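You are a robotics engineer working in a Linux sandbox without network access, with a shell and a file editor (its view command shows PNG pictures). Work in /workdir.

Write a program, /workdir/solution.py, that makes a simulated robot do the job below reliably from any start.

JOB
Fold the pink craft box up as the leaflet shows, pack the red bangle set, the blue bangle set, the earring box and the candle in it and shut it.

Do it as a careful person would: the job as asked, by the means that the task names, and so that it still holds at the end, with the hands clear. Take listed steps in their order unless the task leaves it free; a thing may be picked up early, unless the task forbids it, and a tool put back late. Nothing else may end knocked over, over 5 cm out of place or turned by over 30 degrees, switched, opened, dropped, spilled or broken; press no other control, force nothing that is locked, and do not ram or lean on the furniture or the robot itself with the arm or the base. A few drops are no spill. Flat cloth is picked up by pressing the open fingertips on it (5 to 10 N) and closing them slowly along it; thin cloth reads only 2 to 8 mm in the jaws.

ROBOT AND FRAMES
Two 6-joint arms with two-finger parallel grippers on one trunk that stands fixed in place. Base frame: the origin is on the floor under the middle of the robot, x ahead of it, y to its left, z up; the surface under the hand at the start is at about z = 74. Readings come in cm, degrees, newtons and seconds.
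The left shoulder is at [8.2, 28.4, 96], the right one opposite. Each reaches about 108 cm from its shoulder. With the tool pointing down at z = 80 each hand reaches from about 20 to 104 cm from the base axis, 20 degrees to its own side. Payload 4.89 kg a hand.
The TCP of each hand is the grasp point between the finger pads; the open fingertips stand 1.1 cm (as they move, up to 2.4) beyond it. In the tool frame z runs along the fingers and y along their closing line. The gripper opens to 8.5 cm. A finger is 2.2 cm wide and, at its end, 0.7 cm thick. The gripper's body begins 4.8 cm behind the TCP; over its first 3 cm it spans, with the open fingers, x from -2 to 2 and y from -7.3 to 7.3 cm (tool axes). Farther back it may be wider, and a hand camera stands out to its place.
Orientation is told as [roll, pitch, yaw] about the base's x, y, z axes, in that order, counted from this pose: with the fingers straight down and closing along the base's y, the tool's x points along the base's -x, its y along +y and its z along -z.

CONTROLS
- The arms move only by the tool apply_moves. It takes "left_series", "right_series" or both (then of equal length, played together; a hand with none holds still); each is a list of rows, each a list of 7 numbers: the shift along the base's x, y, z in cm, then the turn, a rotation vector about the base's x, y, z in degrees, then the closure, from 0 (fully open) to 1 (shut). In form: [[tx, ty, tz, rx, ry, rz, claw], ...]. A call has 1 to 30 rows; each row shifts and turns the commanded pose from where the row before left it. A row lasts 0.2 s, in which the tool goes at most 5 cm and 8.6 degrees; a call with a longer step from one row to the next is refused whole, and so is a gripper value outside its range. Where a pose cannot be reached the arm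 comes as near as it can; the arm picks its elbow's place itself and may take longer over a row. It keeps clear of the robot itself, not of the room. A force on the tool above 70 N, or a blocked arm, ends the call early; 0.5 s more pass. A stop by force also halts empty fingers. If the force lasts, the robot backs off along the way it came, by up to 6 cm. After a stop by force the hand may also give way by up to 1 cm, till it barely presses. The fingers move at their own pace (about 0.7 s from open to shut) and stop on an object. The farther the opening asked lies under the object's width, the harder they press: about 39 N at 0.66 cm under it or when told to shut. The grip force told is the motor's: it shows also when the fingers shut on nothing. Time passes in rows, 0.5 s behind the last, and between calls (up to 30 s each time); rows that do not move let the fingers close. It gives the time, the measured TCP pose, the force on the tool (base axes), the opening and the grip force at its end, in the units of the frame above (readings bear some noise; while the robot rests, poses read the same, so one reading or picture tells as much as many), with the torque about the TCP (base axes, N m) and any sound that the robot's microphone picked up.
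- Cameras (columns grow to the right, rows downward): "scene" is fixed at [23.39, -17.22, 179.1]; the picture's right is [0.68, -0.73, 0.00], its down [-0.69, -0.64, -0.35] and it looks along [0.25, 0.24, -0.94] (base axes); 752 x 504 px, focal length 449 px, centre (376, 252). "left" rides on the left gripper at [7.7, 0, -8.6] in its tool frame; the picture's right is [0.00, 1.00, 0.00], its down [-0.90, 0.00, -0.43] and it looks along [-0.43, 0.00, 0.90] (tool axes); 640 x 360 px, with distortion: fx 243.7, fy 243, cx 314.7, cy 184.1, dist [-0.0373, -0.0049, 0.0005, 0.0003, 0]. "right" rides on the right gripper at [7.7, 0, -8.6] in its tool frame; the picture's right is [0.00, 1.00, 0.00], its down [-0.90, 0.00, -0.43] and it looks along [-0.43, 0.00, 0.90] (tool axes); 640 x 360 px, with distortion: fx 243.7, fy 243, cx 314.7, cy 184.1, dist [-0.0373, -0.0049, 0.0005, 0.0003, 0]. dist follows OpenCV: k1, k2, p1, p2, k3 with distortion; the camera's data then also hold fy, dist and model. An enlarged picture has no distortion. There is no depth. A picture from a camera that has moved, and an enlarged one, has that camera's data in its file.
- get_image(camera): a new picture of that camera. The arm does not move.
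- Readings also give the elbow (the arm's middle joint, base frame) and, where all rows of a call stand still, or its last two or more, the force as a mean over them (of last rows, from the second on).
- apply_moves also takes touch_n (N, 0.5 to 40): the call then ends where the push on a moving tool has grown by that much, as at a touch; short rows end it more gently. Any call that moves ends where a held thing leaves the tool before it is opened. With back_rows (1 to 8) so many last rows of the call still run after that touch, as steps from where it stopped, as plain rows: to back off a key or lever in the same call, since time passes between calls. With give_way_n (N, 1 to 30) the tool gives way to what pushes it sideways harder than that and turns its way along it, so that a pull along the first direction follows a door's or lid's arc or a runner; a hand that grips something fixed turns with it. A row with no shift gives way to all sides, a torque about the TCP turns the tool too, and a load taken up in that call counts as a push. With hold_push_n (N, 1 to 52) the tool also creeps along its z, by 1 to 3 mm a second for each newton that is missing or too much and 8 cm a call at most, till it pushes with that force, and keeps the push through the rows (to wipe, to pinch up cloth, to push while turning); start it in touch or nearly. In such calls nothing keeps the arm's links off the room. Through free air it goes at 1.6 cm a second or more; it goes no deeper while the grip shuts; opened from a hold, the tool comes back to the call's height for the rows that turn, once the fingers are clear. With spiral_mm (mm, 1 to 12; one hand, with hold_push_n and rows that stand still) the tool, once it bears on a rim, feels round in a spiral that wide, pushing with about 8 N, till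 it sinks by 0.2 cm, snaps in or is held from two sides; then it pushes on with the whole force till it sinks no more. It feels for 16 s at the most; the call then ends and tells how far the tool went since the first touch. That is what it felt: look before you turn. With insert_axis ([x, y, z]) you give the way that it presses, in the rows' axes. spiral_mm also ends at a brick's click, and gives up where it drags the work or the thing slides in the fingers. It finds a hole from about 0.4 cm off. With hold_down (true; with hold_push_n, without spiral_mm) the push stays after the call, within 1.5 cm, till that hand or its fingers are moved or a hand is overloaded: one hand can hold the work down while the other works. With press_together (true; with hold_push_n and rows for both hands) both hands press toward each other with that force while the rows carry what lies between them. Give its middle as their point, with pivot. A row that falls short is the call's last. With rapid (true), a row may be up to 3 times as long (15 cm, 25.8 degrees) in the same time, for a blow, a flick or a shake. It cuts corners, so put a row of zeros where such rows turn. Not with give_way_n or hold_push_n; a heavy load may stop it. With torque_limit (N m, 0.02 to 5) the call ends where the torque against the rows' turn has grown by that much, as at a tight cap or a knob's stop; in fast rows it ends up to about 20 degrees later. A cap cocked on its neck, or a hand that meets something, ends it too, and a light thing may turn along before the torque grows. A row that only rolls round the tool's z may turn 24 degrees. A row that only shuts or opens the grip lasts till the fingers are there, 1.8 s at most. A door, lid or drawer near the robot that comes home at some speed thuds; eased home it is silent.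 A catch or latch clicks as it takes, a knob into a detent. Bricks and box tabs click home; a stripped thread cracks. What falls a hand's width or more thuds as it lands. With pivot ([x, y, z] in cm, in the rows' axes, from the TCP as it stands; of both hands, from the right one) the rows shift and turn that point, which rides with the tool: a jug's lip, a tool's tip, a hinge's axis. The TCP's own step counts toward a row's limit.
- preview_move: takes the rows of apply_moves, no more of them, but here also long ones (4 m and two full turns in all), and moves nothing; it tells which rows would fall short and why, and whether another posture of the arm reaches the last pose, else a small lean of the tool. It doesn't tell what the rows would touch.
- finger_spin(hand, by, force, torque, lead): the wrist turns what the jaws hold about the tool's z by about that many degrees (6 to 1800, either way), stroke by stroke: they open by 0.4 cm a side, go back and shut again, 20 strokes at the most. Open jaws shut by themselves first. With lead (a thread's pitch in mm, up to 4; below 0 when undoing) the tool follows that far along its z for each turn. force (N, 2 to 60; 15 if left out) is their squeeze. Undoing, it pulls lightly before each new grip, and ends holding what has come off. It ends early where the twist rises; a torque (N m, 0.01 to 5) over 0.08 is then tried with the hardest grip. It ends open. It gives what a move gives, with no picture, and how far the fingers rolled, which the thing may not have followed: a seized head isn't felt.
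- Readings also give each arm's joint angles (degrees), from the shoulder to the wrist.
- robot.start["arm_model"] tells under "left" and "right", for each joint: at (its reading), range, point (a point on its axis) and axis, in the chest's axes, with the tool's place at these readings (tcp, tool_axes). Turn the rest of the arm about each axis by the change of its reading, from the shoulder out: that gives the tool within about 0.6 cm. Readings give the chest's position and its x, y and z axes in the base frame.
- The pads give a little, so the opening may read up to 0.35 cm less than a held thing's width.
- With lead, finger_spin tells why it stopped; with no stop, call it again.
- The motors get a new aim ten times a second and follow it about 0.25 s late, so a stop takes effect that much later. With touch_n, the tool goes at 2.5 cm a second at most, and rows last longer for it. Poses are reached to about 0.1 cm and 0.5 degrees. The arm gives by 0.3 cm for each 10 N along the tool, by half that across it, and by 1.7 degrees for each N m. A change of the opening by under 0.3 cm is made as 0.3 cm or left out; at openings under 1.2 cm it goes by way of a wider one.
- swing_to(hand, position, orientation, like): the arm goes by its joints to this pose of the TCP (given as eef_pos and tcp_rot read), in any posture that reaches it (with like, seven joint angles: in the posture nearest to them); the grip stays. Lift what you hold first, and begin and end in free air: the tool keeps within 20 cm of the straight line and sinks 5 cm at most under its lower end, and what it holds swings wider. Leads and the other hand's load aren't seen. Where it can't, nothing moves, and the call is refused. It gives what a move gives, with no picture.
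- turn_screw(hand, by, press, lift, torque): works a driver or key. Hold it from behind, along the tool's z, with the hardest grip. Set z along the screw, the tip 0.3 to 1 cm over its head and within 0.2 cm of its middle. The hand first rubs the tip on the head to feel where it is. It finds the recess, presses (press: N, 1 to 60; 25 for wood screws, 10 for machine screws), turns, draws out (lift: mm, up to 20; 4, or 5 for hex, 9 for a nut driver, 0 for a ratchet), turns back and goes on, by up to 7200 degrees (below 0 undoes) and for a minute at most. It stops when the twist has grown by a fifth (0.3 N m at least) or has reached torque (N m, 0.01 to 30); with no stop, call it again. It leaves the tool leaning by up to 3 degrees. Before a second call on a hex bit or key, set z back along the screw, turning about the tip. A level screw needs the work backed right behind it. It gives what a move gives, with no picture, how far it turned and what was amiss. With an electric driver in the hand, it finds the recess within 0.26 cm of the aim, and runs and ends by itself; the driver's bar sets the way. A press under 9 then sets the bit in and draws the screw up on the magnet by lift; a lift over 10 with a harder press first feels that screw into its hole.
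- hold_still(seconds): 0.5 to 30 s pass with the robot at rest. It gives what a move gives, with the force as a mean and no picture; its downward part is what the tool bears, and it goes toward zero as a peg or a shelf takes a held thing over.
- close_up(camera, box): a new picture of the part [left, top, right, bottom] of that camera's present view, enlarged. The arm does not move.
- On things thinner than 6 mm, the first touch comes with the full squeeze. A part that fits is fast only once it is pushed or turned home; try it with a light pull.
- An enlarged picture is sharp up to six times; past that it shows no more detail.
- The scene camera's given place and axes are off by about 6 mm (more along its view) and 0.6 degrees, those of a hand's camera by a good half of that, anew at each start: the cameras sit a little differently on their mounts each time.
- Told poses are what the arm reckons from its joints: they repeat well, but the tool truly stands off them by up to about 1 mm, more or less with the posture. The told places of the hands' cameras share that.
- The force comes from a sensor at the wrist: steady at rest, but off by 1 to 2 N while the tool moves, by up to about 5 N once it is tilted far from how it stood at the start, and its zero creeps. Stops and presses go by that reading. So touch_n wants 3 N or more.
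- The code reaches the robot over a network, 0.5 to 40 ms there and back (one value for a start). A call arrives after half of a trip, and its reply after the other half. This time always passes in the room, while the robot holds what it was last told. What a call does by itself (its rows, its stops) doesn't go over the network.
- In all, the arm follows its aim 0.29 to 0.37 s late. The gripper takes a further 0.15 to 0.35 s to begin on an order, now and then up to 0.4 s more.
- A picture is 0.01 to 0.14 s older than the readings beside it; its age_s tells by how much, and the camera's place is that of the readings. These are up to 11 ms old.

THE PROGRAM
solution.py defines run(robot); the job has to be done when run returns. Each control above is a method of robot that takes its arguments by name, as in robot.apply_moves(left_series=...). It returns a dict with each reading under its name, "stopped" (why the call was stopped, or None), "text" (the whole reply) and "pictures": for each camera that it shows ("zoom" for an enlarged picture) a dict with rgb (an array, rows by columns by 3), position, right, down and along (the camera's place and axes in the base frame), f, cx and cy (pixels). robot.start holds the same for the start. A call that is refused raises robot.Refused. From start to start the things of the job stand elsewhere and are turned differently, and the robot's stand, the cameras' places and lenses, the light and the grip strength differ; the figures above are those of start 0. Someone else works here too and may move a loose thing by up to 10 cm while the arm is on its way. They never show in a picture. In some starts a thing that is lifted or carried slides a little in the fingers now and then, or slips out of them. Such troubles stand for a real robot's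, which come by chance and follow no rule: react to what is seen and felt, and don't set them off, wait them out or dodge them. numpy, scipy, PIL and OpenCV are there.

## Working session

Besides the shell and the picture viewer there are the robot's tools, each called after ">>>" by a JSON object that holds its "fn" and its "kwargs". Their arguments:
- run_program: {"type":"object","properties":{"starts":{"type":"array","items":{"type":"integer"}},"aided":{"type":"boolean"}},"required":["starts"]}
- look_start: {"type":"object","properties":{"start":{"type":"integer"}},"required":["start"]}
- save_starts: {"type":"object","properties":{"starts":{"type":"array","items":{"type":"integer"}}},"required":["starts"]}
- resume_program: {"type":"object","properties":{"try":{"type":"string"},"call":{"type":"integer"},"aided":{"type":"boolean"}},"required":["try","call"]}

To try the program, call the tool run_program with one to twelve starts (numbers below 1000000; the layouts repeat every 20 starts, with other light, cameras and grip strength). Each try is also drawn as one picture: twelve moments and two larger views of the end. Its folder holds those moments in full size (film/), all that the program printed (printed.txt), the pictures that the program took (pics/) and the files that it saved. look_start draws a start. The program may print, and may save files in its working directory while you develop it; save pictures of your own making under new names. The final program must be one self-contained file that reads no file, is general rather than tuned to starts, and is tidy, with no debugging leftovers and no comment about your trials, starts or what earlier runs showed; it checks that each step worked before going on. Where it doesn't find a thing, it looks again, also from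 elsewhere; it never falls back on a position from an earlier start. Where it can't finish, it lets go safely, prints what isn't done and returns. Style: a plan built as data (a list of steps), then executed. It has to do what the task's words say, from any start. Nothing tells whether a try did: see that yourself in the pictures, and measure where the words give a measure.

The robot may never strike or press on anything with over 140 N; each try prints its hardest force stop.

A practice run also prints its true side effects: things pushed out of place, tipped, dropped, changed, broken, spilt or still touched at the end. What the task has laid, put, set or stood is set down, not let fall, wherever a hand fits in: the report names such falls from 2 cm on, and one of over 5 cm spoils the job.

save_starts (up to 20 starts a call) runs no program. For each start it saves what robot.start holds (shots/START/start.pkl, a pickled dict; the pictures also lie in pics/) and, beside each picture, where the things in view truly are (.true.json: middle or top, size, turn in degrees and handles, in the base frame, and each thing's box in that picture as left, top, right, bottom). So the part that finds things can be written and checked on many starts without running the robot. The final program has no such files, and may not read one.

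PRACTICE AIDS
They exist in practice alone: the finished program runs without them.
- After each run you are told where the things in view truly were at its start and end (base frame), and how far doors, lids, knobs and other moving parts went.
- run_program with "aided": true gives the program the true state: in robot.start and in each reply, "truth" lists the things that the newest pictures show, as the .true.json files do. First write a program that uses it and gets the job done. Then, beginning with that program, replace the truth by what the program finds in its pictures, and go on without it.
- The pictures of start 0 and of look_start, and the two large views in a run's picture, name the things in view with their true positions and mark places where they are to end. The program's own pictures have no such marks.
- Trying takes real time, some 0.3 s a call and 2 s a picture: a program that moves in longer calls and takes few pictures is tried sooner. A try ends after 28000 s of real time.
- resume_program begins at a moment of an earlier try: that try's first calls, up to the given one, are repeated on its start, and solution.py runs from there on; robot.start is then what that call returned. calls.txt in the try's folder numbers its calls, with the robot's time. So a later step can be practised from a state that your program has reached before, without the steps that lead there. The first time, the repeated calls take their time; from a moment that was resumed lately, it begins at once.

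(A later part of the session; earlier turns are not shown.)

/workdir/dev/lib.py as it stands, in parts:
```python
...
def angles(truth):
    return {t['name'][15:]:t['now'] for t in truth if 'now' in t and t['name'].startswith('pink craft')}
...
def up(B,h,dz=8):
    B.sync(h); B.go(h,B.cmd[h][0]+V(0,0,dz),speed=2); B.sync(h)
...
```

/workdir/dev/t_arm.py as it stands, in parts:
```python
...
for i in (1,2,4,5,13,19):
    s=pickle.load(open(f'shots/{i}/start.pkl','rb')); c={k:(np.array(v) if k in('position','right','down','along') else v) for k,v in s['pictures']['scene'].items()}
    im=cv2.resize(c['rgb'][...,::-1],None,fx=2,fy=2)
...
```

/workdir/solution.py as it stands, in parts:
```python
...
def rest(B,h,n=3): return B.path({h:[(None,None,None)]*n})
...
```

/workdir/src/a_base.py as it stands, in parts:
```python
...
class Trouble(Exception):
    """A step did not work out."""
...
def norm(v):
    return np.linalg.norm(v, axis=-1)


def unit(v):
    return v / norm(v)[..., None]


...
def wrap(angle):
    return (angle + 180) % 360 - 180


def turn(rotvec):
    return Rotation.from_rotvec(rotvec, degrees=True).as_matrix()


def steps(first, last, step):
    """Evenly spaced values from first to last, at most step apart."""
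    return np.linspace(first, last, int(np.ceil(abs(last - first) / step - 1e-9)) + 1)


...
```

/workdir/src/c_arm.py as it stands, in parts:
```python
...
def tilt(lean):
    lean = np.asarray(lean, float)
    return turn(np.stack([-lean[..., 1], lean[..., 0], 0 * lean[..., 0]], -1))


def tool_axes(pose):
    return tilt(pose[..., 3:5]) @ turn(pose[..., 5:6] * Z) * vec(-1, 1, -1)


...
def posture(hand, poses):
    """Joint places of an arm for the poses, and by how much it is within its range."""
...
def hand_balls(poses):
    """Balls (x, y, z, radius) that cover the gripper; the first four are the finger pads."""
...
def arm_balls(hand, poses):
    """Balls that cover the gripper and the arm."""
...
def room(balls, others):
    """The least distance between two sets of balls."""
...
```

View /tmp/m.png

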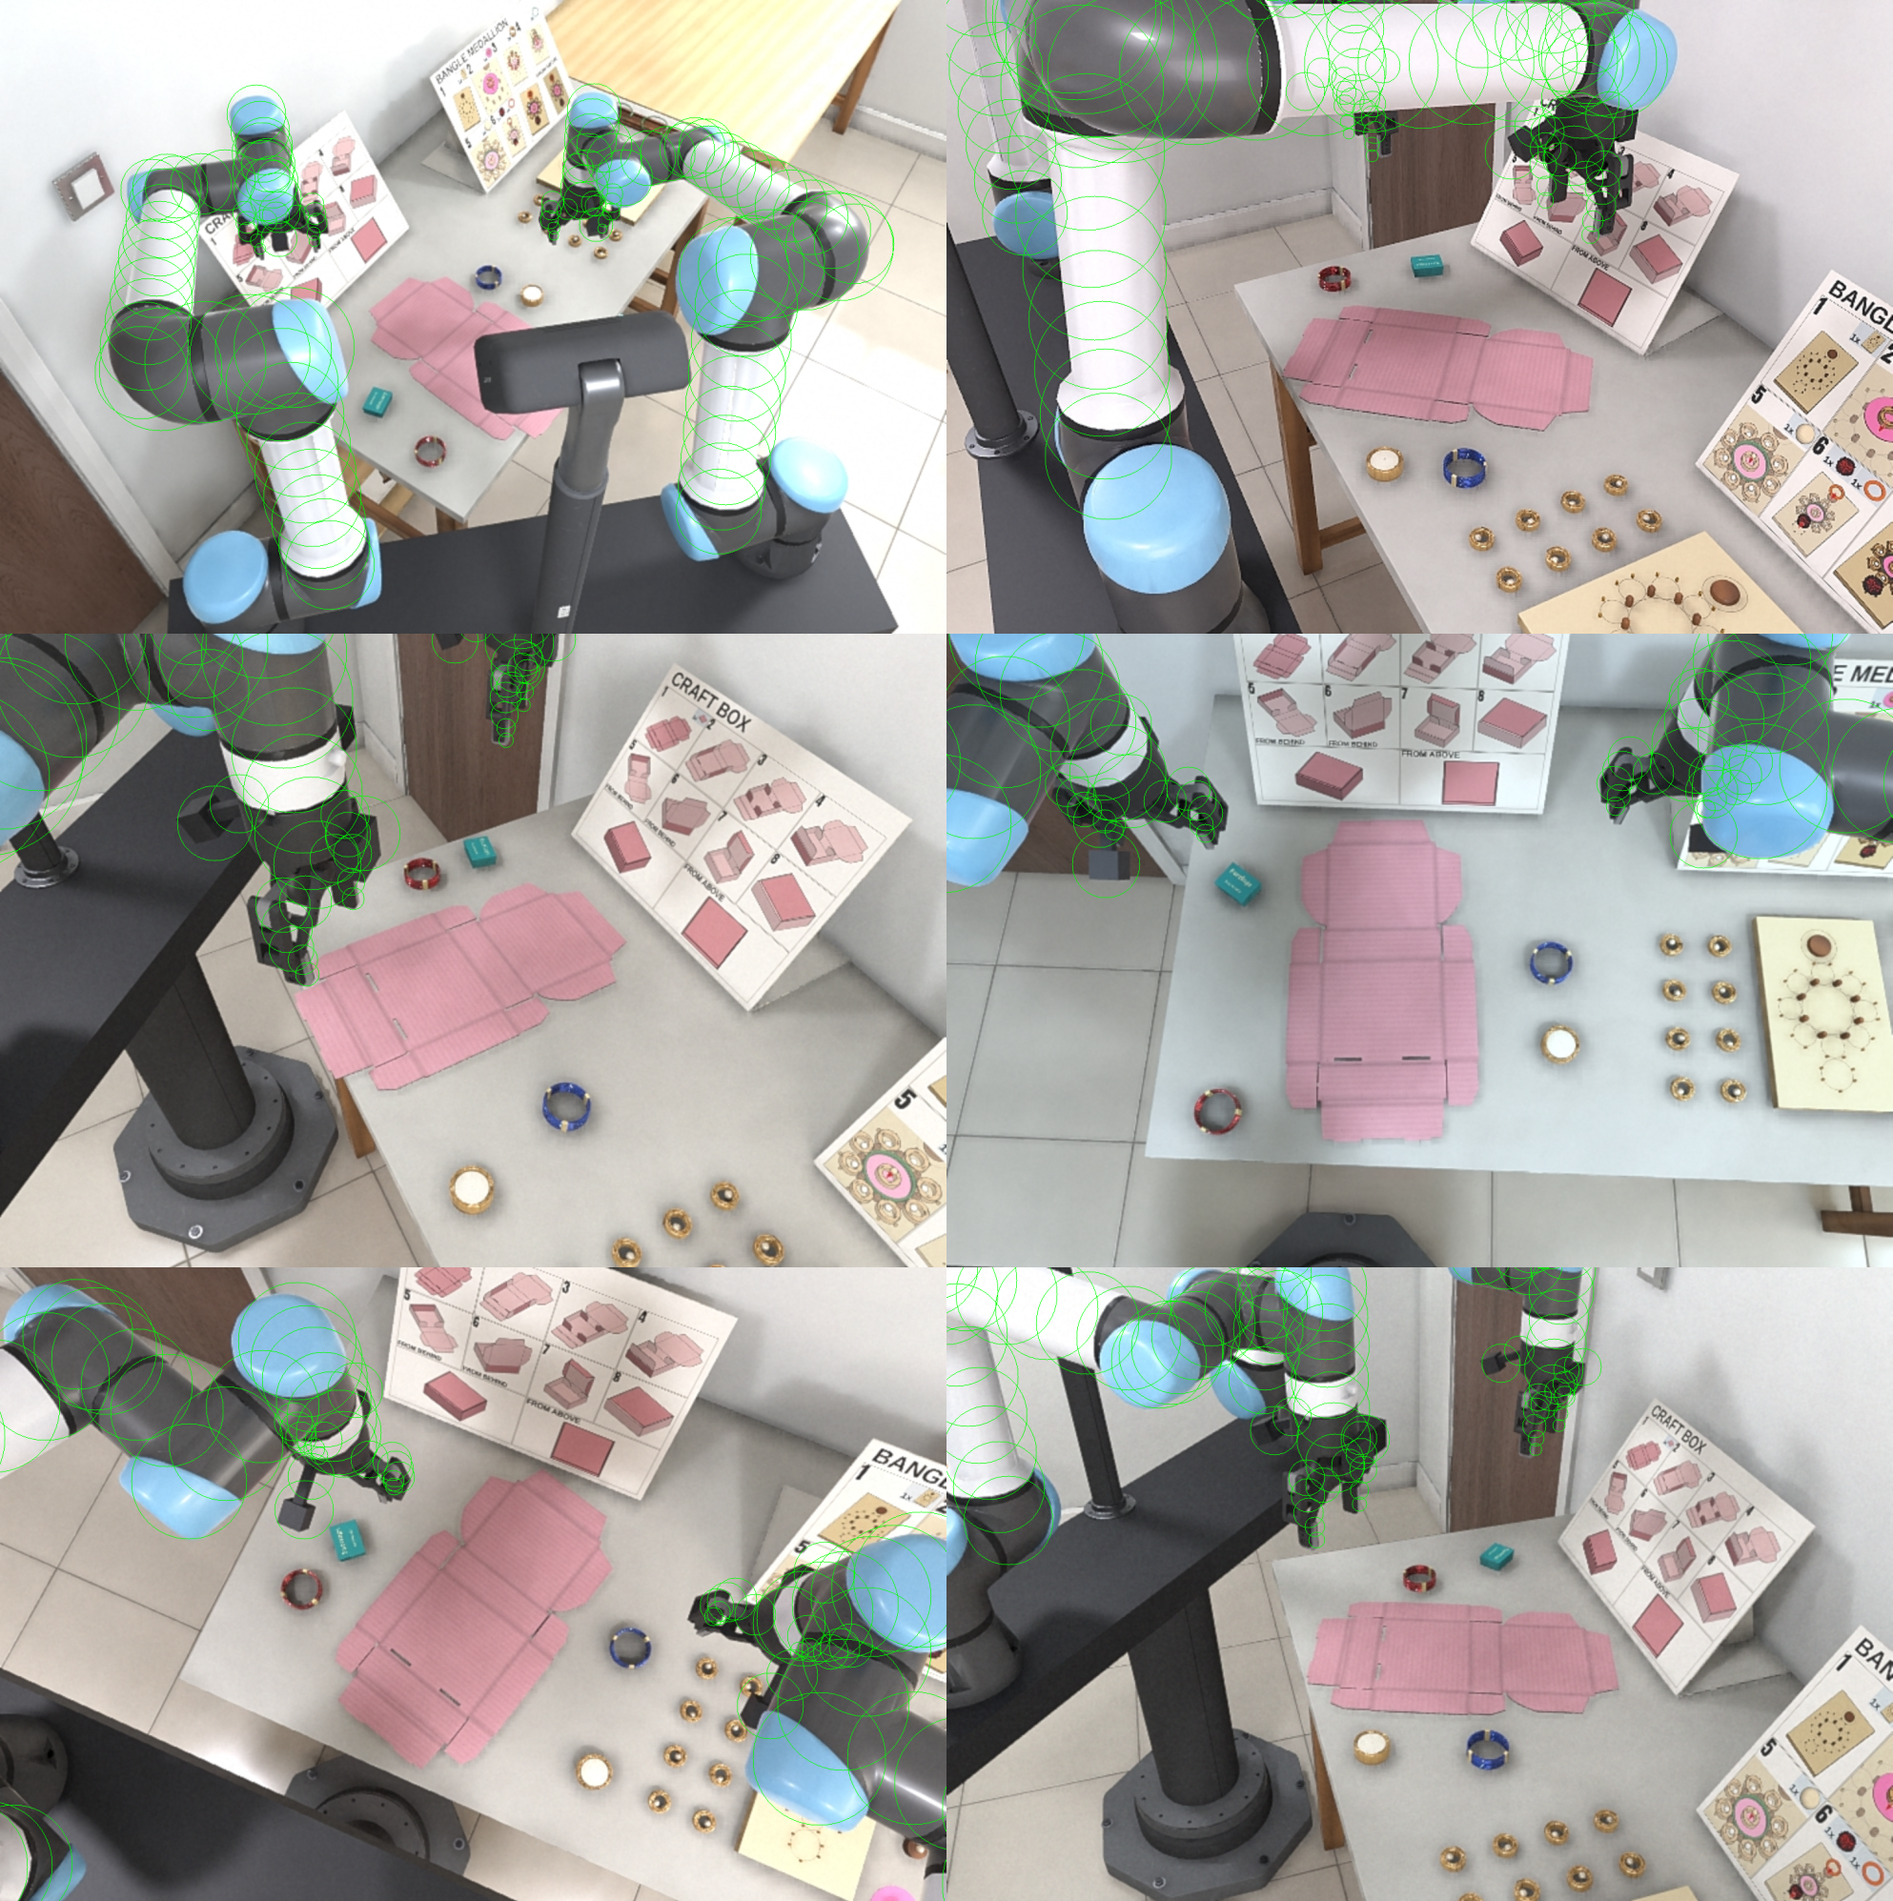

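```bash
cd /workdir; cat > src/b_box.py <<'EOF'
# ----------------------------------------------------------------------------- the box
# The blank is a tree of flat panels. Each is given by its parent, a point on its crease,
# the way it points from there when flat, and its outline (anticlockwise) on the flat blank.

CARD = 0.3
Panel = namedtuple("Panel", "parent hinge out outline length normals offsets pink")


def make_panel(parent, hinge, out, outline, creases=(0,)):
    """`creases` numbers the sides of the outline that are folds rather than cut edges."""
    outline = np.array(outline, float)
    sides = np.roll(outline, -1, 0) - outline
    normals = unit(np.stack([sides[:, 1], -sides[:, 0], 0 * sides[:, 0]], 1))
    normals *= np.sign(((outline - outline.mean(0)) * normals[:, :2]).sum(1))[:, None]
    offsets = (normals[:, :2] * outline).sum(1)
    pink = [k in creases for k in range(len(outline))] + [True, True]
    hinge = vec(*hinge, CARD / 2)
    return Panel(parent, hinge, out, outline, ((outline - hinge[:2]) @ out[:2]).max(),
                 np.vstack([normals, Z, -Z]), np.r_[offsets, CARD, 0], np.array(pink))


def strip(u0, u1, half0, half1=None):
    half1 = half1 or half0
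    return [(u0, half0), (u0, -half0), (u1, -half1), (u1, half1)]


def make_blank():
    panels = {
        "floor": make_panel(None, (0, 0), U, strip(-7.17, 7.17, 8.15), (0, 1, 2, 3)),
        "front wall": make_panel("floor", (-7.17, 0), -U, strip(-7.17, -11.72, 8.3), (0, 2)),
        "wall top": make_panel("front wall", (-11.72, 0), -U, strip(-11.72, -12.35, 7.9), (0, 2)),
        "inner wall": make_panel("wall top", (-12.35, 0), -U, strip(-12.35, -16.7, 7.9, 7.6)),
        "back wall": make_panel("floor", (7.17, 0), U, strip(7.17, 11.66, 8.3), (0, 2)),
        "lid": make_panel("back wall", (11.66, 0), U, strip(11.66, 24.95, 7.7), (0, 1, 2, 3)),
        "flap": make_panel("lid", (24.95, 0), U, strip(24.95, 28.75, 7.3, 6.1))}
    for name, s in SIDE.items():
        def mirror(*points):
            return [(u, s * v) for u, v in points]
        side = name + " side"
        panels[side] = make_panel("floor", (0, s * 8.15), s * V, mirror(
            (-6.85, 8.15), (6.85, 8.15), (6.85, 12.7), (-6.85, 12.7)), (0, 1, 3))
        panels[name + " front ear"] = make_panel(side, (-6.85, s * 8.15), -U, mirror(
            (-6.85, 12.45), (-6.85, 8.45), (-12.65, 8.45), (-12.65, 11.45), (-10.8, 12.45)))
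        panels[name + " back ear"] = make_panel(side, (6.85, s * 8.15), U, mirror(
            (6.85, 12.45), (6.85, 8.45), (12.1, 8.45), (12.1, 11.45), (10.2, 12.45)))
        panels[name + " wing"] = make_panel("lid", (18.3, s * 7.7), s * V, mirror(
            (24.3, 7.7), (12.4, 7.7), (12.9, 9.2), (14.2, 10.6), (16.3, 11.45), (23, 11.45)))
    return panels


PANELS = make_blank()


def outline_points(spacing):
    """Points along all edges of both faces of each panel, with the edges' directions."""
    found = {}
    for name, panel in PANELS.items():
        rows = []
        for a, b, out in zip(panel.outline, np.roll(panel.outline, -1, 0), panel.normals):
            count = int(norm(b - a) / spacing)
            rows += [(*(a + (b - a) * (k + 0.5) / count), z, *out) for k in range(count) for z in (0, CARD)]
        found[name] = np.array(rows)
    return found


def face_points(spacing):
    """Points spread over the middle plane of each panel."""
    found = {}
    for name, panel in PANELS.items():
        low, high = panel.outline.min(0) + 0.3, panel.outline.max(0) - 0.3
        grid = vec(*product(steps(low[0], high[0], spacing), steps(low[1], high[1], spacing), [CARD / 2]))
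        found[name] = grid[(grid @ panel.normals.T < panel.offsets).all(1)]
    return found


EDGE_POINTS, FACE_POINTS = outline_points(0.6), face_points(1.5)


class Box:
    """Where the box stands and how far each crease is folded."""

    def __init__(self, x, y, heading, table, angles=None):
        self.x, self.y, self.heading, self.table = x, y, heading, table
        self.angles = dict(angles or dict.fromkeys(PANELS, 0.0))

    def but(self, angles=(), shift=(0, 0, 0, 0)):
        return Box(*(vec(self.x, self.y, self.heading, self.table) + shift), {**self.angles, **dict(angles)})

    @property
    def origin(self):
        return vec(self.x, self.y, self.table)

    @property
    def axes(self):
        return turn(self.heading * Z)

    def to_base(self, points):
        return np.asarray(points, float) @ self.axes.T + self.origin

    def from_base(self, points):
        return (points - self.origin) @ self.axes

    def poses(self, ways):
        """Hand poses given in the box frame, in the base frame."""
        poses = np.array(ways, float).reshape(-1, 7)
        poses[:, :3] = self.to_base(poses[:, :3])
        poses[:, 3:5] = poses[:, 3:5] @ self.axes[:2, :2].T
        poses[:, 5] += self.heading
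        return poses

    def frames(self):
        """For each panel, the turn and shift that take it from the flat blank to its place."""
        folds = turn([np.cross(p.out, Z) * self.angles[name] for name, p in PANELS.items()])
        frames = {None: (self.axes, self.origin)}
        for fold, (name, panel) in zip(folds, PANELS.items()):
            axes, shift = frames[panel.parent]
            frames[name] = axes @ fold, shift + axes @ (panel.hinge - fold @ panel.hinge)
        del frames[None]
        return frames

    def place(self, points):
        return np.vstack([points[name][:, :3] @ axes.T + shift for name, (axes, shift) in self.frames().items()])

    def balls(self):
        """Small balls on the parts of the box that stand up."""
        points = self.place(FACE_POINTS)
        points = points[points[:, 2] > self.table + 1]
        return np.c_[points, np.full(len(points), 0.4)]

    def cast(self, eye, rays, names=PANELS):
        """For each ray, how far off it meets the card (or inf), and whether that is pink there."""
        depth, pink = np.full(len(rays), np.inf), np.zeros(len(rays), bool)
        frames = self.frames()
        for name in names:
            (axes, shift), panel = frames[name], PANELS[name]
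            normals = panel.normals @ axes.T
            slope = normals @ rays.T + 1e-12
            reach = (panel.offsets - normals @ (eye - shift))[:, None] / slope
            entry = np.where(slope < 0, reach, 0)
            near = entry.max(0)
            hit = (near < np.where(slope > 0, reach, np.inf).min(0)) & (near < depth) & (near > 0)
            depth[hit], pink[hit] = near[hit], panel.pink[entry[:, hit].argmax(0)]
        return depth, pink


def carried_by(name):
    """The panel and all that hang on it."""
    return [name] + [n for child, p in PANELS.items() if p.parent == name for n in carried_by(child)]


EOF
cat > src/d_see.py <<'EOF'
# ----------------------------------------------------------------------------- seeing

class View:
    """A picture with its camera, and the robot's parts that may hide things in it."""

    def __init__(self, camera, picture, mount, balls):
        self.camera, self.balls = camera, balls
        self.rgb = np.asarray(picture["rgb"], np.float32)
        self.told_eye = vec(*picture["position"])
        self.told_axes = np.array([picture[k] for k in ("right", "down", "along")], float).T
        self.focal = vec(picture["f"], picture.get("fy", picture["f"]))
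        self.centre = vec(picture["cx"], picture["cy"])
        self.dist = picture.get("dist", [0] * 5)
        self.size = vec(*self.rgb.shape[1::-1])
        self.set_mount(mount)
        self.set_grey(self.commonest_colour(cv2.resize(self.rgb, (96, 64), interpolation=cv2.INTER_AREA)))

    def set_mount(self, mount):
        """`mount`: the camera's true shift and turn from its told place, in its own axes."""
        self.eye = self.told_eye + self.told_axes @ mount[:3]
        self.axes = self.told_axes @ turn(mount[3:])

    @staticmethod
    def commonest_colour(colours):
        colours = colours.reshape(-1, 3) + 1
        lit = colours[(colours.max(1) < 250) & (colours[:, 1] > 70)]
        tints = np.log(lit[:, ::2] / lit[:, 1:2]) if len(lit) > 20 else np.zeros((1, 2))
        tint = tints[np.argsort(tints[:, 0])[len(tints) // 4]]
        for width in (0.12, 0.08, 0.05, 0.04):
            tint = np.median(tints[norm(tints - tint) <= max(width, norm(tints - tint).min())], 0)
        return np.exp([tint[0], 0, tint[1]])

    def set_grey(self, grey):
        """Take out the colour cast and work out how pink each pixel is (table 0, card 1)."""
        self.colour = self.rgb / grey.astype(np.float32)
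        red, green, blue = cv2.split(self.colour)
        self.tint = red - green + np.minimum(blue - green, 0)
        self.pink = np.clip(cv2.GaussianBlur(self.tint / (red + green + 30), (0, 0), 0.7) / 0.15, 0, 1)

    def balance_on_table(self, box):
        around = box.to_base(vec(*product(steps(-12, 26, 1), (-15, -14, 14, 15), [0])))
        pixels = self.project(around)
        good = self.shows(around, pixels) & np.isinf(box.cast(self.eye, around - self.eye)[0])
        if good.sum() > 30:
            self.set_grey(self.commonest_colour(self.sample(cv2.blur(self.rgb, (5, 5)), pixels[good])))

    def bend(self, flat):
        k1, k2, p1, p2, k3 = self.dist
        x, y = flat[..., 0], flat[..., 1]
        r2 = np.minimum(x * x + y * y, 3.0)
        gain = 1 + r2 * (k1 + r2 * (k2 + r2 * k3))
        return np.stack([x * gain + 2 * p1 * x * y + p2 * (r2 + 2 * x * x),
                         y * gain + 2 * p2 * x * y + p1 * (r2 + 2 * y * y)], -1)

    def project(self, points):
        local = (points - self.eye) @ self.axes
        return self.centre + self.focal * self.bend(local[..., :2] / np.maximum(local[..., 2:], 1e-2))

    def rays(self, pixels):
        bent = flat = (pixels - self.centre) / self.focal
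        for _ in range(6):
            flat = flat + bent - self.bend(flat)
        return unit(np.c_[flat, np.ones(len(flat))] @ self.axes.T)

    def within(self, pixels, border=3):
        return ((pixels > border) & (pixels < self.size - border - 1)).all(-1)

    def shows(self, points, pixels):
        """Which points are in the picture and not behind the robot."""
        rays, balls = points - self.eye, self.balls[:, :3] - self.eye
        along = unit(rays) @ balls.T
        hidden = ((balls ** 2).sum(1) - along ** 2 < self.balls[:, 3] ** 2) & (along > 0)
        hidden &= (along < norm(rays)[:, None] + 1) & (norm(balls) > self.balls[:, 3] + 2)
        return self.within(pixels) & ~hidden.any(1)

    @staticmethod
    def sample(image, pixels):
        flat = np.clip(pixels, -9, 9999).reshape(-1, 2).astype(np.float32)
        padded = np.resize(flat, (len(flat) // 1000 + 1, 1000, 2))
        values = cv2.remap(image, padded, None, cv2.INTER_LINEAR, borderMode=cv2.BORDER_REPLICATE)
        return values.reshape(-1, *image.shape[2:])[:len(flat)].reshape(pixels.shape[:-1] + image.shape[2:])


def search(box, views, reach, swing):
    """The best place for the box within `reach` and `swing` of where it is thought to be."""
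    faces = box.from_base(box.place(FACE_POINTS))
    rim = box.from_base(box.place({n: p[:, :3] + 1.6 * p[:, 3:] for n, p in EDGE_POINTS.items()}))
    probes = []
    for view in views:
        bare = rim[np.isinf(box.cast(view.eye, box.to_base(rim) - view.eye)[0])]
        inside, outside = faces[::len(faces) // 70], bare[::max(1, len(bare) // 70)]
        weights = np.r_[np.full(len(inside), 1 / len(inside)), np.full(len(outside), -1 / max(1, len(outside)))]
        probes.append((view, cv2.GaussianBlur(view.pink, (0, 0), 2), np.vstack([inside, outside]), weights))
    for step, turn_step in ((2.0, 6.0), (0.7, 2.0), (0.3, 0.8)):
        shifts = vec(*product(steps(-reach, reach, step), steps(-reach, reach, step), [0]))
        turns = steps(-swing, swing, turn_step)
        scores = np.zeros((len(turns), len(shifts)))
        for (view, pink, points, weights), (k, angle) in product(probes, enumerate(turns)):
            pixels = view.project(box.but(shift=(0, 0, angle, 0)).to_base(points) + shifts[:, None])
            scores[k] += (view.sample(pink, pixels) * view.within(pixels)) @ weights
        k, j = np.unravel_index(scores.argmax(), scores.shape)
        box = box.but(shift=(*shifts[j, :2], turns[k], 0))
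        reach, swing = 1.4 * step, 1.5 * turn_step
    return box


def match_edges(box, view, span):
    """Pair the box's pink outlines with those in the picture, within `span` pixels.

    Returns the points' numbers, the outlines' normals in the picture, the pixels found,
    and how many points should have been found.
    """
    points = box.place(EDGE_POINTS)
    pixels = view.project(points)
    index = np.flatnonzero(view.shows(points, pixels))
    pixels = pixels[index]
    ahead = view.project(box.place({n: p[:, :3] + 0.05 * np.cross(Z, p[:, 3:]) for n, p in EDGE_POINTS.items()})[index])
    normals = unit((ahead - pixels + 1e-9)[:, ::-1] * (1, -1))
    probes = pixels[:, None] + vec(-2.5, -0.4, 0.4, 2.5)[:, None] * normals[:, None]
    pink = box.cast(view.eye, view.rays(probes.reshape(-1, 2)))[1].reshape(-1, 4)
    keep = (pink[:, 0] == pink[:, 1]) & (pink[:, 1] != pink[:, 2]) & (pink[:, 2] == pink[:, 3])
    index, pixels, normals = index[keep], pixels[keep], normals[keep] * np.where(pink[keep, :1], 1, -1)
    if not len(index):
        return index, normals, pixels, 0
    offsets = np.arange(-span, span + 0.1, 0.5)
    profile = view.sample(view.pink, pixels[:, None] + offsets[:, None] * normals[:, None])
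    falls = (profile[:, :-1] >= 0.6) & (profile[:, 1:] < 0.6)
    shift = offsets[np.where(falls, abs(offsets[:-1]), 99).argmin(1)]
    window = np.arange(-2.5, 2.6, 0.5)
    for _ in range(2):
        tint = view.sample(view.tint, pixels[:, None] + (shift[:, None] + window)[..., None] * normals[:, None])
        high, low = tint[:, :2].mean(1), tint[:, -2:].mean(1)
        level = (tint - low[:, None]) / np.maximum(high - low, 1)[:, None]
        shift = shift + np.clip(0.5 * level.sum(1) - 2.75, -1.5, 1.5)
    found = falls.any(1) & (high - low > np.maximum(5, 0.35 * high))
    return index[found], normals[found], (pixels + shift[:, None] * normals)[found], len(index)


def fit_box(box, views, loose=(), mounts=None, spans=(12, 6, 3, 3)):
    """Fit the box's place and the creases `loose` to the outlines in the views.

    With `mounts`, the cameras' mounts and the table's height are fitted too. Returns the box
    and, for each view, the share and number of its outline points that agree.
    """
    cameras = list(mounts or ())
    slack = np.r_[0.7, 0.7, 2.0, 0.3 if mounts else 1e-4, [8.0] * len(loose), [0.4] * 6 * len(cameras)]
    state = np.zeros(len(slack))

    def apply(values):
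        for view in views if mounts else ():
            view.set_mount(values[4 + len(loose):].reshape(-1, 6)[cameras.index(view.camera)])
        return box.but({n: box.angles[n] + d for n, d in zip(loose, values[4:])}, values[:4])

    def errors(values):
        points = apply(values).place(EDGE_POINTS)
        return [((view.project(points[index]) - found) * normals).sum(1)
                for view, (index, normals, found, _) in zip(views, matches)]

    for span in spans:
        matches = [match_edges(apply(state), view, span) for view in views]
        start, error = state, np.concatenate(errors(state))
        slopes = np.stack([(np.concatenate(errors(state + 0.01 * e)) - error) / 0.01 for e in np.eye(len(state))], 1)
        for scale in np.geomspace(span, span / 5, 6):
            weights = 0.3 / (1 + ((error + slopes @ (state - start)) / scale) ** 2) ** 2
            system = slopes.T @ (weights[:, None] * slopes) + np.diag(slack ** -2.0)
            state = start - np.linalg.solve(system, slopes.T @ (weights * error) + start / slack ** 2)
    agree = np.array([(abs(e) < 1.3).sum() for e in errors(state)])
    for camera, mount in zip(cameras, state[4 + len(loose):].reshape(-1, 6)):
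        mounts[camera] = mount
    return apply(state), agree / np.maximum([m[3] for m in matches], 1), agree


def scan_crease(box, views, name, angles):
    """Of the given angles for a crease, the one that explains the pictures best."""
    moving = carried_by(name)
    trials = [box.but({name: angle}) for angle in angles]
    swept = np.vstack([t.place({n: p[:len(p) * (n in moving)] for n, p in EDGE_POINTS.items()}) for t in trials])
    scores = np.zeros(len(trials))
    for view in views:
        seen = view.project(swept)
        seen = seen[view.shows(swept, seen)]
        if len(seen) < 20:
            continue
        mask = np.zeros(view.pink.shape, np.uint8)
        cv2.fillConvexPoly(mask, cv2.convexHull(seen.astype(np.int32)), 1)
        pixels = np.argwhere(mask)[:, ::-1]
        pixels = pixels[np.random.default_rng(0).permutation(len(pixels))[:5000]].astype(float)
        rays = view.rays(pixels)
        clear = view.shows(view.eye + rays * norm(swept.mean(0) - view.eye), pixels)
        rays, evidence = rays[clear], view.sample(view.pink, pixels[clear]) - 0.6
        depth, pink = box.cast(view.eye, rays, [n for n in PANELS if n not in moving])
        for k, trial in enumerate(trials):
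            near, its_pink = trial.cast(view.eye, rays, moving)
            scores[k] += evidence @ np.where(near < depth, its_pink, pink)
    return angles[scores.argmax()]


EOF
cat > src/e_move.py <<'EOF'
# ----------------------------------------------------------------------------- moving

FAST = 4.5


class Rig:
    """The robot's two hands, moved by poses in the base frame."""

    def __init__(self, robot):
        self.robot, self.reading, self.heard = robot, dict(robot.start), ""
        self.pose = {hand: vec(0, 0, 0, 0, 0, 0, self.reading[hand + "_gripper_width"]) for hand in HANDS}
        self.mounts = {camera: np.zeros(6) for camera in (*HANDS, "scene")}
        for hand in HANDS:
            self.sync(hand)

    def note(self, reply):
        self.reading = {**{k: v for k, v in self.reading.items() if "mean force" not in k}, **reply}
        self.heard += "".join(line for line in reply["text"].splitlines() if "heard" in line)
        return reply

    def measured(self, hand):
        axes = Rotation.from_euler("xyz", self.reading[hand + "_tcp_rot"], degrees=True).as_matrix()
        lean = np.degrees(axes[:2, 2] / np.sinc(np.arccos(min(axes[2, 2], 1)) / np.pi))
        spin = tilt(lean).T @ axes
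        pose = vec(*self.reading[hand + "_eef_pos"], *lean, np.degrees(np.arctan2(spin[1, 0], spin[0, 0])),
                   self.reading[hand + "_gripper_width"])
        pose[5] = self.pose[hand][5] + wrap(pose[5] - self.pose[hand][5])
        return pose

    def sync(self, hand):
        """Go on from where the hand truly is."""
        self.pose[hand] = np.r_[self.measured(hand)[:6], self.pose[hand][6]]

    def force(self, hand):
        return vec(*self.reading.get(hand + "_mean force", self.reading[hand + "_force"]))

    def balls(self, hand):
        return arm_balls(hand, self.measured(hand)[None])[0]

    def view(self, camera):
        picture = self.robot.get_image(camera=camera)["pictures"][camera]
        return View(camera, picture, self.mounts[camera], np.vstack([self.balls(hand) for hand in HANDS]))

    def track(self, paths, speed, still=0):
        """The poses, row by row, that take the hands through their paths side by side."""
        chains = {hand: np.vstack([self.pose[hand], path]) for hand, path in paths.items()}
        legs = np.array([np.diff(chain, axis=0) for chain in chains.values()])
        turning = np.hypot(1.05 * norm(legs[..., 3:5]), legs[..., 5])
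        counts = np.ceil(np.maximum(norm(legs[..., :3]) / speed, turning / 7.5).max(0) + 1e-9).astype(int)
        times = np.concatenate([[0]] + [k + np.arange(1, n + 1) / n for k, n in enumerate(counts)]
                               + [[len(counts)] * still])
        return {hand: np.stack([np.interp(times, np.arange(len(chain)), c) for c in chain.T], 1)
                for hand, chain in chains.items()}

    @staticmethod
    def rows(track):
        axes = tool_axes(track)
        turns = Rotation.from_matrix(axes[1:] @ axes[:-1].transpose(0, 2, 1)).as_rotvec(degrees=True)
        return np.c_[np.diff(track[:, :3], axis=0), turns, np.clip(1 - track[1:, 6] / OPEN, 0, 1)].round(5).tolist()

    def play(self, paths, speed=FAST, still=0, **options):
        """Move the hands; returns why they were stopped, or None."""
        tracks = self.track(paths, speed, still)
        for first in range(0, len(next(iter(tracks.values()))) - 1, 30):
            part = {hand: track[first:first + 31] for hand, track in tracks.items()}
            reply = self.note(self.robot.apply_moves(
                **{hand + "_series": self.rows(track) for hand, track in part.items()}, **options))
            for hand, track in part.items():
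                self.pose[hand] = track[-1].copy()
                if reply["stopped"]:
                    self.sync(hand)
            if reply["stopped"]:
                return reply["stopped"]
        return None


EOF
cat > dev/t_see.py <<'EOF'
import pickle,sys,time,json,glob
exec(''.join(open(f'src/{f}.py').read() for f in('a_base','b_box','c_arm','d_see')))
np.set_printoptions(precision=2,suppress=True,linewidth=200)
def overlay(box,view,sc=1):
    im=np.clip(view.colour[...,::-1],0,255).astype(np.uint8).copy(); im=cv2.resize(im,None,fx=sc,fy=sc,interpolation=cv2.INTER_CUBIC)
    idx,n,f,tot=match_edges(box,view,3); P=view.project(box.place(EDGE_POINTS)[idx]); e=((P-f)*n).sum(1)
    for p,r in zip(P,e): cv2.circle(im,tuple(((p+.5)*sc-.5).round().astype(int).tolist()),1,(0,200,0) if abs(r)<.6 else (255,0,0) if r<0 else (0,0,255),-1)
    return im
if __name__=='__main__':
  ims=[]
  for i in range(20):
    s=pickle.load(open(f'shots/{i}/start.pkl','rb'))
    T=json.load(open(f'shots/{i}/pics/000_scene.true.json')); T=T if isinstance(T,list) else T['things']; b=[t for t in T if t['name']=='pink craft box'][0]
    balls=np.vstack([arm_balls(h,vec(*s[h+'_eef_pos'],0,0,0,8.5)[None])[0] for h in HANDS])
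    t=time.time()
    vs=[View(c,s['pictures'][c],np.zeros(6),balls) for c in('left','right','scene')]
    box=search(Box(48,0,0,74.),vs,24,60); t1=time.time()
    for v in vs: v.balance_on_table(box)
    m={c:np.zeros(6) for c in('left','right','scene')}
    b2,sh,ag=fit_box(box,vs,mounts=m)
    print(i,vec(box.x,box.y,box.heading)-(*b['centre'][:2],b['yaw']+90),vec(b2.x,b2.y,b2.heading,b2.table)-(*b['centre'][:2],b['yaw']+90,74),sh,ag,round(t1-t,2),round(time.time()-t1,2))
    if i in(0,1,3,11): ims.append(np.hstack([overlay(b2,vs[0]),overlay(b2,vs[1]),cv2.resize(overlay(b2,vs[2]),(537,360))]))
  cv2.imwrite('/tmp/m.png',np.vstack(ims))
EOF
python dev/t_see.py
```

```text
0 [-1.12  0.04 -1.  ] [-0.65 -0.19 -0.2  -0.17] [0.92 0.93 1.  ] [108 154 420] 1.74 0.32
1 [-0.14 -0.06  0.25] [-0.37 -0.39  0.37  0.02] [0.97 0.93 0.78] [178 208 187] 1.34 0.5
2 [ 2.02  0.16 -2.25] [ 0.46 -0.04 -0.01 -0.27] [0.95 0.97 0.97] [238 232 251] 1.45 0.5
3 [0.04 0.24 0.  ] [-0.01 -0.01 -0.14 -0.26] [0.94 0.95 0.85] [127 187 371] 1.13 0.31
4 [-0.46 -0.22  0.75] [-0.14 -0.49  0.6  -0.22] [0.92 0.92 0.91] [200 305 245] 1.1 0.37
5 [ 0.06 -0.16  0.  ] [ 0.21 -0.18  0.21 -0.33] [0.98 0.95 0.92] [180 156 373] 1.32 0.35
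6 [-0.42 -1.24  1.25] [-0.14 -0.22 -0.17 -0.14] [0.95 0.94 0.94] [172 151 244] 1.01 0.29
7 [ 0.36 -0.14 -0.25] [ 0.2   0.    0.01 -0.08] [0.96 0.95 0.9 ] [128 188 247] 1.03 0.3
8 [-0.76 -0.58  0.25] [-0.53 -0.42 -0.07 -0.34] [0.94 0.91 0.99] [190 193 417] 1.2 0.51
9 [-0.02  0.62 -0.75] [-0.1   0.23  0.22 -0.09] [0.96 0.98 0.94] [149  92 219] 1.59 0.4
10 [ 0.16 -0.56  0.  ] [-0.16 -0.4   0.23 -0.01] [0.95 0.96 0.92] [186  95 377] 1.57 0.48
11 [ 0.48 -0.54  0.25] [ 0.29 -0.01 -0.05 -0.29] [0.97 0.95 0.99] [155  84 450] 1.56 0.49
12 [-0.3  -0.24 -0.75] [-0.21 -0.37 -0.14 -0.09] [0.95 0.91 0.9 ] [140 114 238] 1.5 0.46
13 [-0.16  0.46 -0.25] [-0.13 -0.01  0.32 -0.17] [0.95 0.96 0.94] [190 181 409] 1.55 0.51
14 [ 1.26 -0.24  1.5 ] [ 0.31 -0.13 -0.27  0.07] [0.96 0.95 0.93] [ 75 185 327] 1.51 0.46
15 [ 0.06 -1.16  0.25] [-0.05 -0.38 -0.24 -0.1 ] [0.97 0.95 0.92] [169 157 218] 1.38 0.37
16 [ 0.44 -0.66  0.25] [-0.02 -0.16  0.28  0.09] [0.97 0.94 0.94] [246 184 224] 1.34 0.38
17 [ 1.44 -1.06 -0.5 ] [-0.1  -0.07  0.21  0.14] [0.99 0.95 0.94] [180 142 177] 1.19 0.31
18 [-0.16 -0.62  0.  ] [-0.19 -0.35  0.05 -0.18] [0.96 0.97 0.94] [ 90 213 226] 1.27 0.4
19 [-0.74  0.08  0.  ] [-0.27  0.19  0.39 -0.25] [0.96 0.92 0.96] [187 287 266] 1.82 0.58
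```

```bash
cd /workdir; cat > src/f_job.py <<'EOF'
# ----------------------------------------------------------------------------- planning

Choice = namedtuple("Choice", "hand yaw ways cost extra", defaults=(0.0, None))
LEAFLET_SLOPE, LEAFLET_HEIGHT = 0.72, 28.0
BEAM_FRONT, BEAM_TOP = 16.5, 80.0
BODY_BALLS = 12
PARK = {hand: vec(42, 33 * side, 96, 0, 0, 0, OPEN) for hand, side in SIDE.items()}


class Job:
    """What is known of the scene, and moves that keep clear of it."""

    def __init__(self, robot):
        self.rig = Rig(robot)
        self.box = Box(48, 0, 0, TABLE_GUESS)
        self.fence = np.zeros((0, 3))
        self.gifts = {}
        self.holding = None

    def set_fence(self):
        """The leaflet's stand leans back from somewhere behind the flat blank."""
        outline = self.box.place(EDGE_POINTS)[:, :2]
        normals = vec(*[(cos(a), sin(a)) for a in self.box.heading + steps(-40, 40, 20)])
        self.fence = np.c_[normals, (outline @ normals.T).max(0) + 0.5]

    def gift_balls(self):
        rims = [np.c_[gift.rim(8, -1.0, 0.5), np.full(8, 1.0)] for gift in self.gifts.values()]
        return np.vstack(rims + [np.zeros((0, 4))])

    def clearances(self, hand, poses, first=0):
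        """Room to the joint limits, the robot's beam, the leaflet, the gifts and the box."""
        balls = hand_balls(poses)
        x, z, radius = balls[..., 0], balls[..., 2], balls[..., 3]
        height = z - self.box.table
        beam = np.hypot(np.maximum(x - BEAM_FRONT, 0), np.maximum(z - BEAM_TOP, 0)) - radius
        slant = (self.fence[:, 2] - balls[..., :2] @ self.fence[:, :2].T).min(-1, initial=99) + LEAFLET_SLOPE * height
        leaflet = np.maximum(slant / np.hypot(1, LEAFLET_SLOPE), height - LEAFLET_HEIGHT) - radius
        return vec(posture(hand, poses)["spare"].min() + 2, beam.min(), leaflet.min() + 1,
                   room(balls, self.gift_balls()) + 0.5, room(balls[:, first:], self.box.balls()))

    def poses(self, hand, yaw, ways):
        """Box-frame ways as poses of this hand, its yaw on the turn that the wrist can reach."""
        poses = self.box.poses(ways)
        swing = posture(hand, poses)["swing"].mean()
        poses[:, 5] += swing + wrap(self.box.heading + yaw - swing) - self.box.heading
        return poses

    def route(self, hand, goal):
        """A way through free air from where the hand is to the pose `goal`."""
        start, others = self.rig.pose[hand], self.rig.balls(OTHER[hand])

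        def measure(poses):
            return np.r_[self.clearances(hand, poses), room(arm_balls(hand, poses), others)]

        def raised(pose, height, aside):
            lifted = pose + vec(0, aside * SIDE[hand], 0, 0, 0, 0, 0)
            lifted[2] = max(pose[2], self.box.table + height)
            return lifted

        wanted = np.minimum(np.minimum(measure(start[None]), measure(goal[None])) - 0.4, (2, 1, 2, 1.5, 1.5, 2))
        best = -np.inf, None
        for aside, height in product((0, 8, 18, 30), (0, 10, 15, 24, 33)):
            path = [raised(start, height, 0), raised(start, height, aside),
                    raised(goal, height, aside), raised(goal, height, 0), goal]
            path = [p for p, before in zip(path, [start] + path) if p is goal or abs(p - before).max() > 1e-6]
            margin = (measure(self.rig.track({hand: path}, 2.5)[hand]) - wanted).min()
            if margin >= 0:
                return path
            best = max(best, (margin, path), key=lambda b: b[0])
        return best[1] if best[0] > -1 else None

    def fly(self, hand, goal):
        """Bring a hand to a pose in free air and let it come to rest."""
        for _ in range(3):
            path = self.route(hand, goal)
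            if path is None and self.holding != OTHER[hand] and (self.rig.pose[OTHER[hand]] != PARK[OTHER[hand]]).any():
                self.park(OTHER[hand])
                path = self.route(hand, goal)
            if path is None:
                raise Trouble(f"no free way for the {hand} hand")
            self.rig.play({hand: path}, still=1)
            self.rig.sync(hand)
            if norm(self.rig.pose[hand][:3] - goal[:3]) < 0.6 and abs(self.rig.pose[hand] - goal)[3:6].max() < 3:
                return
        raise Trouble(f"the {hand} hand does not get to its place")

    def park(self, hand):
        self.fly(hand, np.r_[PARK[hand][:5], np.clip(self.rig.pose[hand][5], -110, 110), self.rig.pose[hand][6]])


EOF
cat > dev/x1.py <<'EOF'
import pickle,time
np.set_printoptions(precision=2,suppress=True,linewidth=200)
def run(robot):
    J=Job(robot); rig=J.rig; t=time.time()
    balls=np.vstack([rig.balls(h) for h in HANDS])
    vs=[View(c,robot.start['pictures'][c],np.zeros(6),balls) for c in('left','right','scene')]
    J.box=search(J.box,vs,24,60); J.box=fit_box(J.box,vs,mounts=dict(rig.mounts))[0]; J.box.table=74.; J.set_fence()
    print('box',J.box.x,J.box.y,J.box.heading)
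    data=[]
    def snap(c,box=None):
        r=robot.get_image(camera=c) if box is None else robot.close_up(camera=c,box=box)
        data.append((c,r['pictures'][c if box is None else 'zoom'],np.vstack([rig.balls(h) for h in HANDS]),r.get('truth')))
    def preview(h,name,yaw,ways):
        P=J.poses(h,yaw,ways); up=P[0].copy(); up[2]=95
        rows=rig.rows(np.vstack([rig.pose[h],up,P]))
        try: tx=robot.preview_move(**{h+'_series':rows})['text']
        except Exception as e: tx='EXC '+str(e)
        print('PREVIEW',h,name,yaw,P[-1],J.clearances(h,P)[:2],tx[:600].replace('\n',' | '))
    J.park('left'); J.park('right'); snap('scene')
    for h in HANDS:
        for yaw in(90,-90):
            preview(h,'pry',yaw,[way((-17.2,0,0),(-4.5,0),6,(-3,0))])
            preview(h,'roll',yaw,[way((-4,0,6),(-25,0),3.8,(2.2,0))])
        preview(h,'stop',0,[way((-7.4,0,2),(-20,0),OPEN,(1.1,0))])
        preview(h,'stop',180,[way((-7.4,0,2),(-20,0),OPEN,(1.1,0))])
    for h in HANDS:
        s=SIDE[h]
        for yaw,at,lean in ((90*s,(5,8*s,20),(0,25*s)),(0,(-1,0,10),(0,0)),(-90*s,(5,-2*s,12),(0,0))):
            J.fly(h,J.poses(h,yaw,[way(at,lean,OPEN)])[0]); snap(h); print(h,rig.reading['clock'],rig.pose[h])
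            if yaw==90*s: snap(h,[120,70,520,295])
        J.park(h)
    pickle.dump(data,open('survey.pkl','wb')); print('real',time.time()-t)
EOF
cat > dev/mk.sh <<'EOF'
#!/bin/bash
cd /workdir; cat src/*.py "$@" > solution.py
EOF
sh dev/mk.sh dev/x1.py
```

```text
(no output)
```

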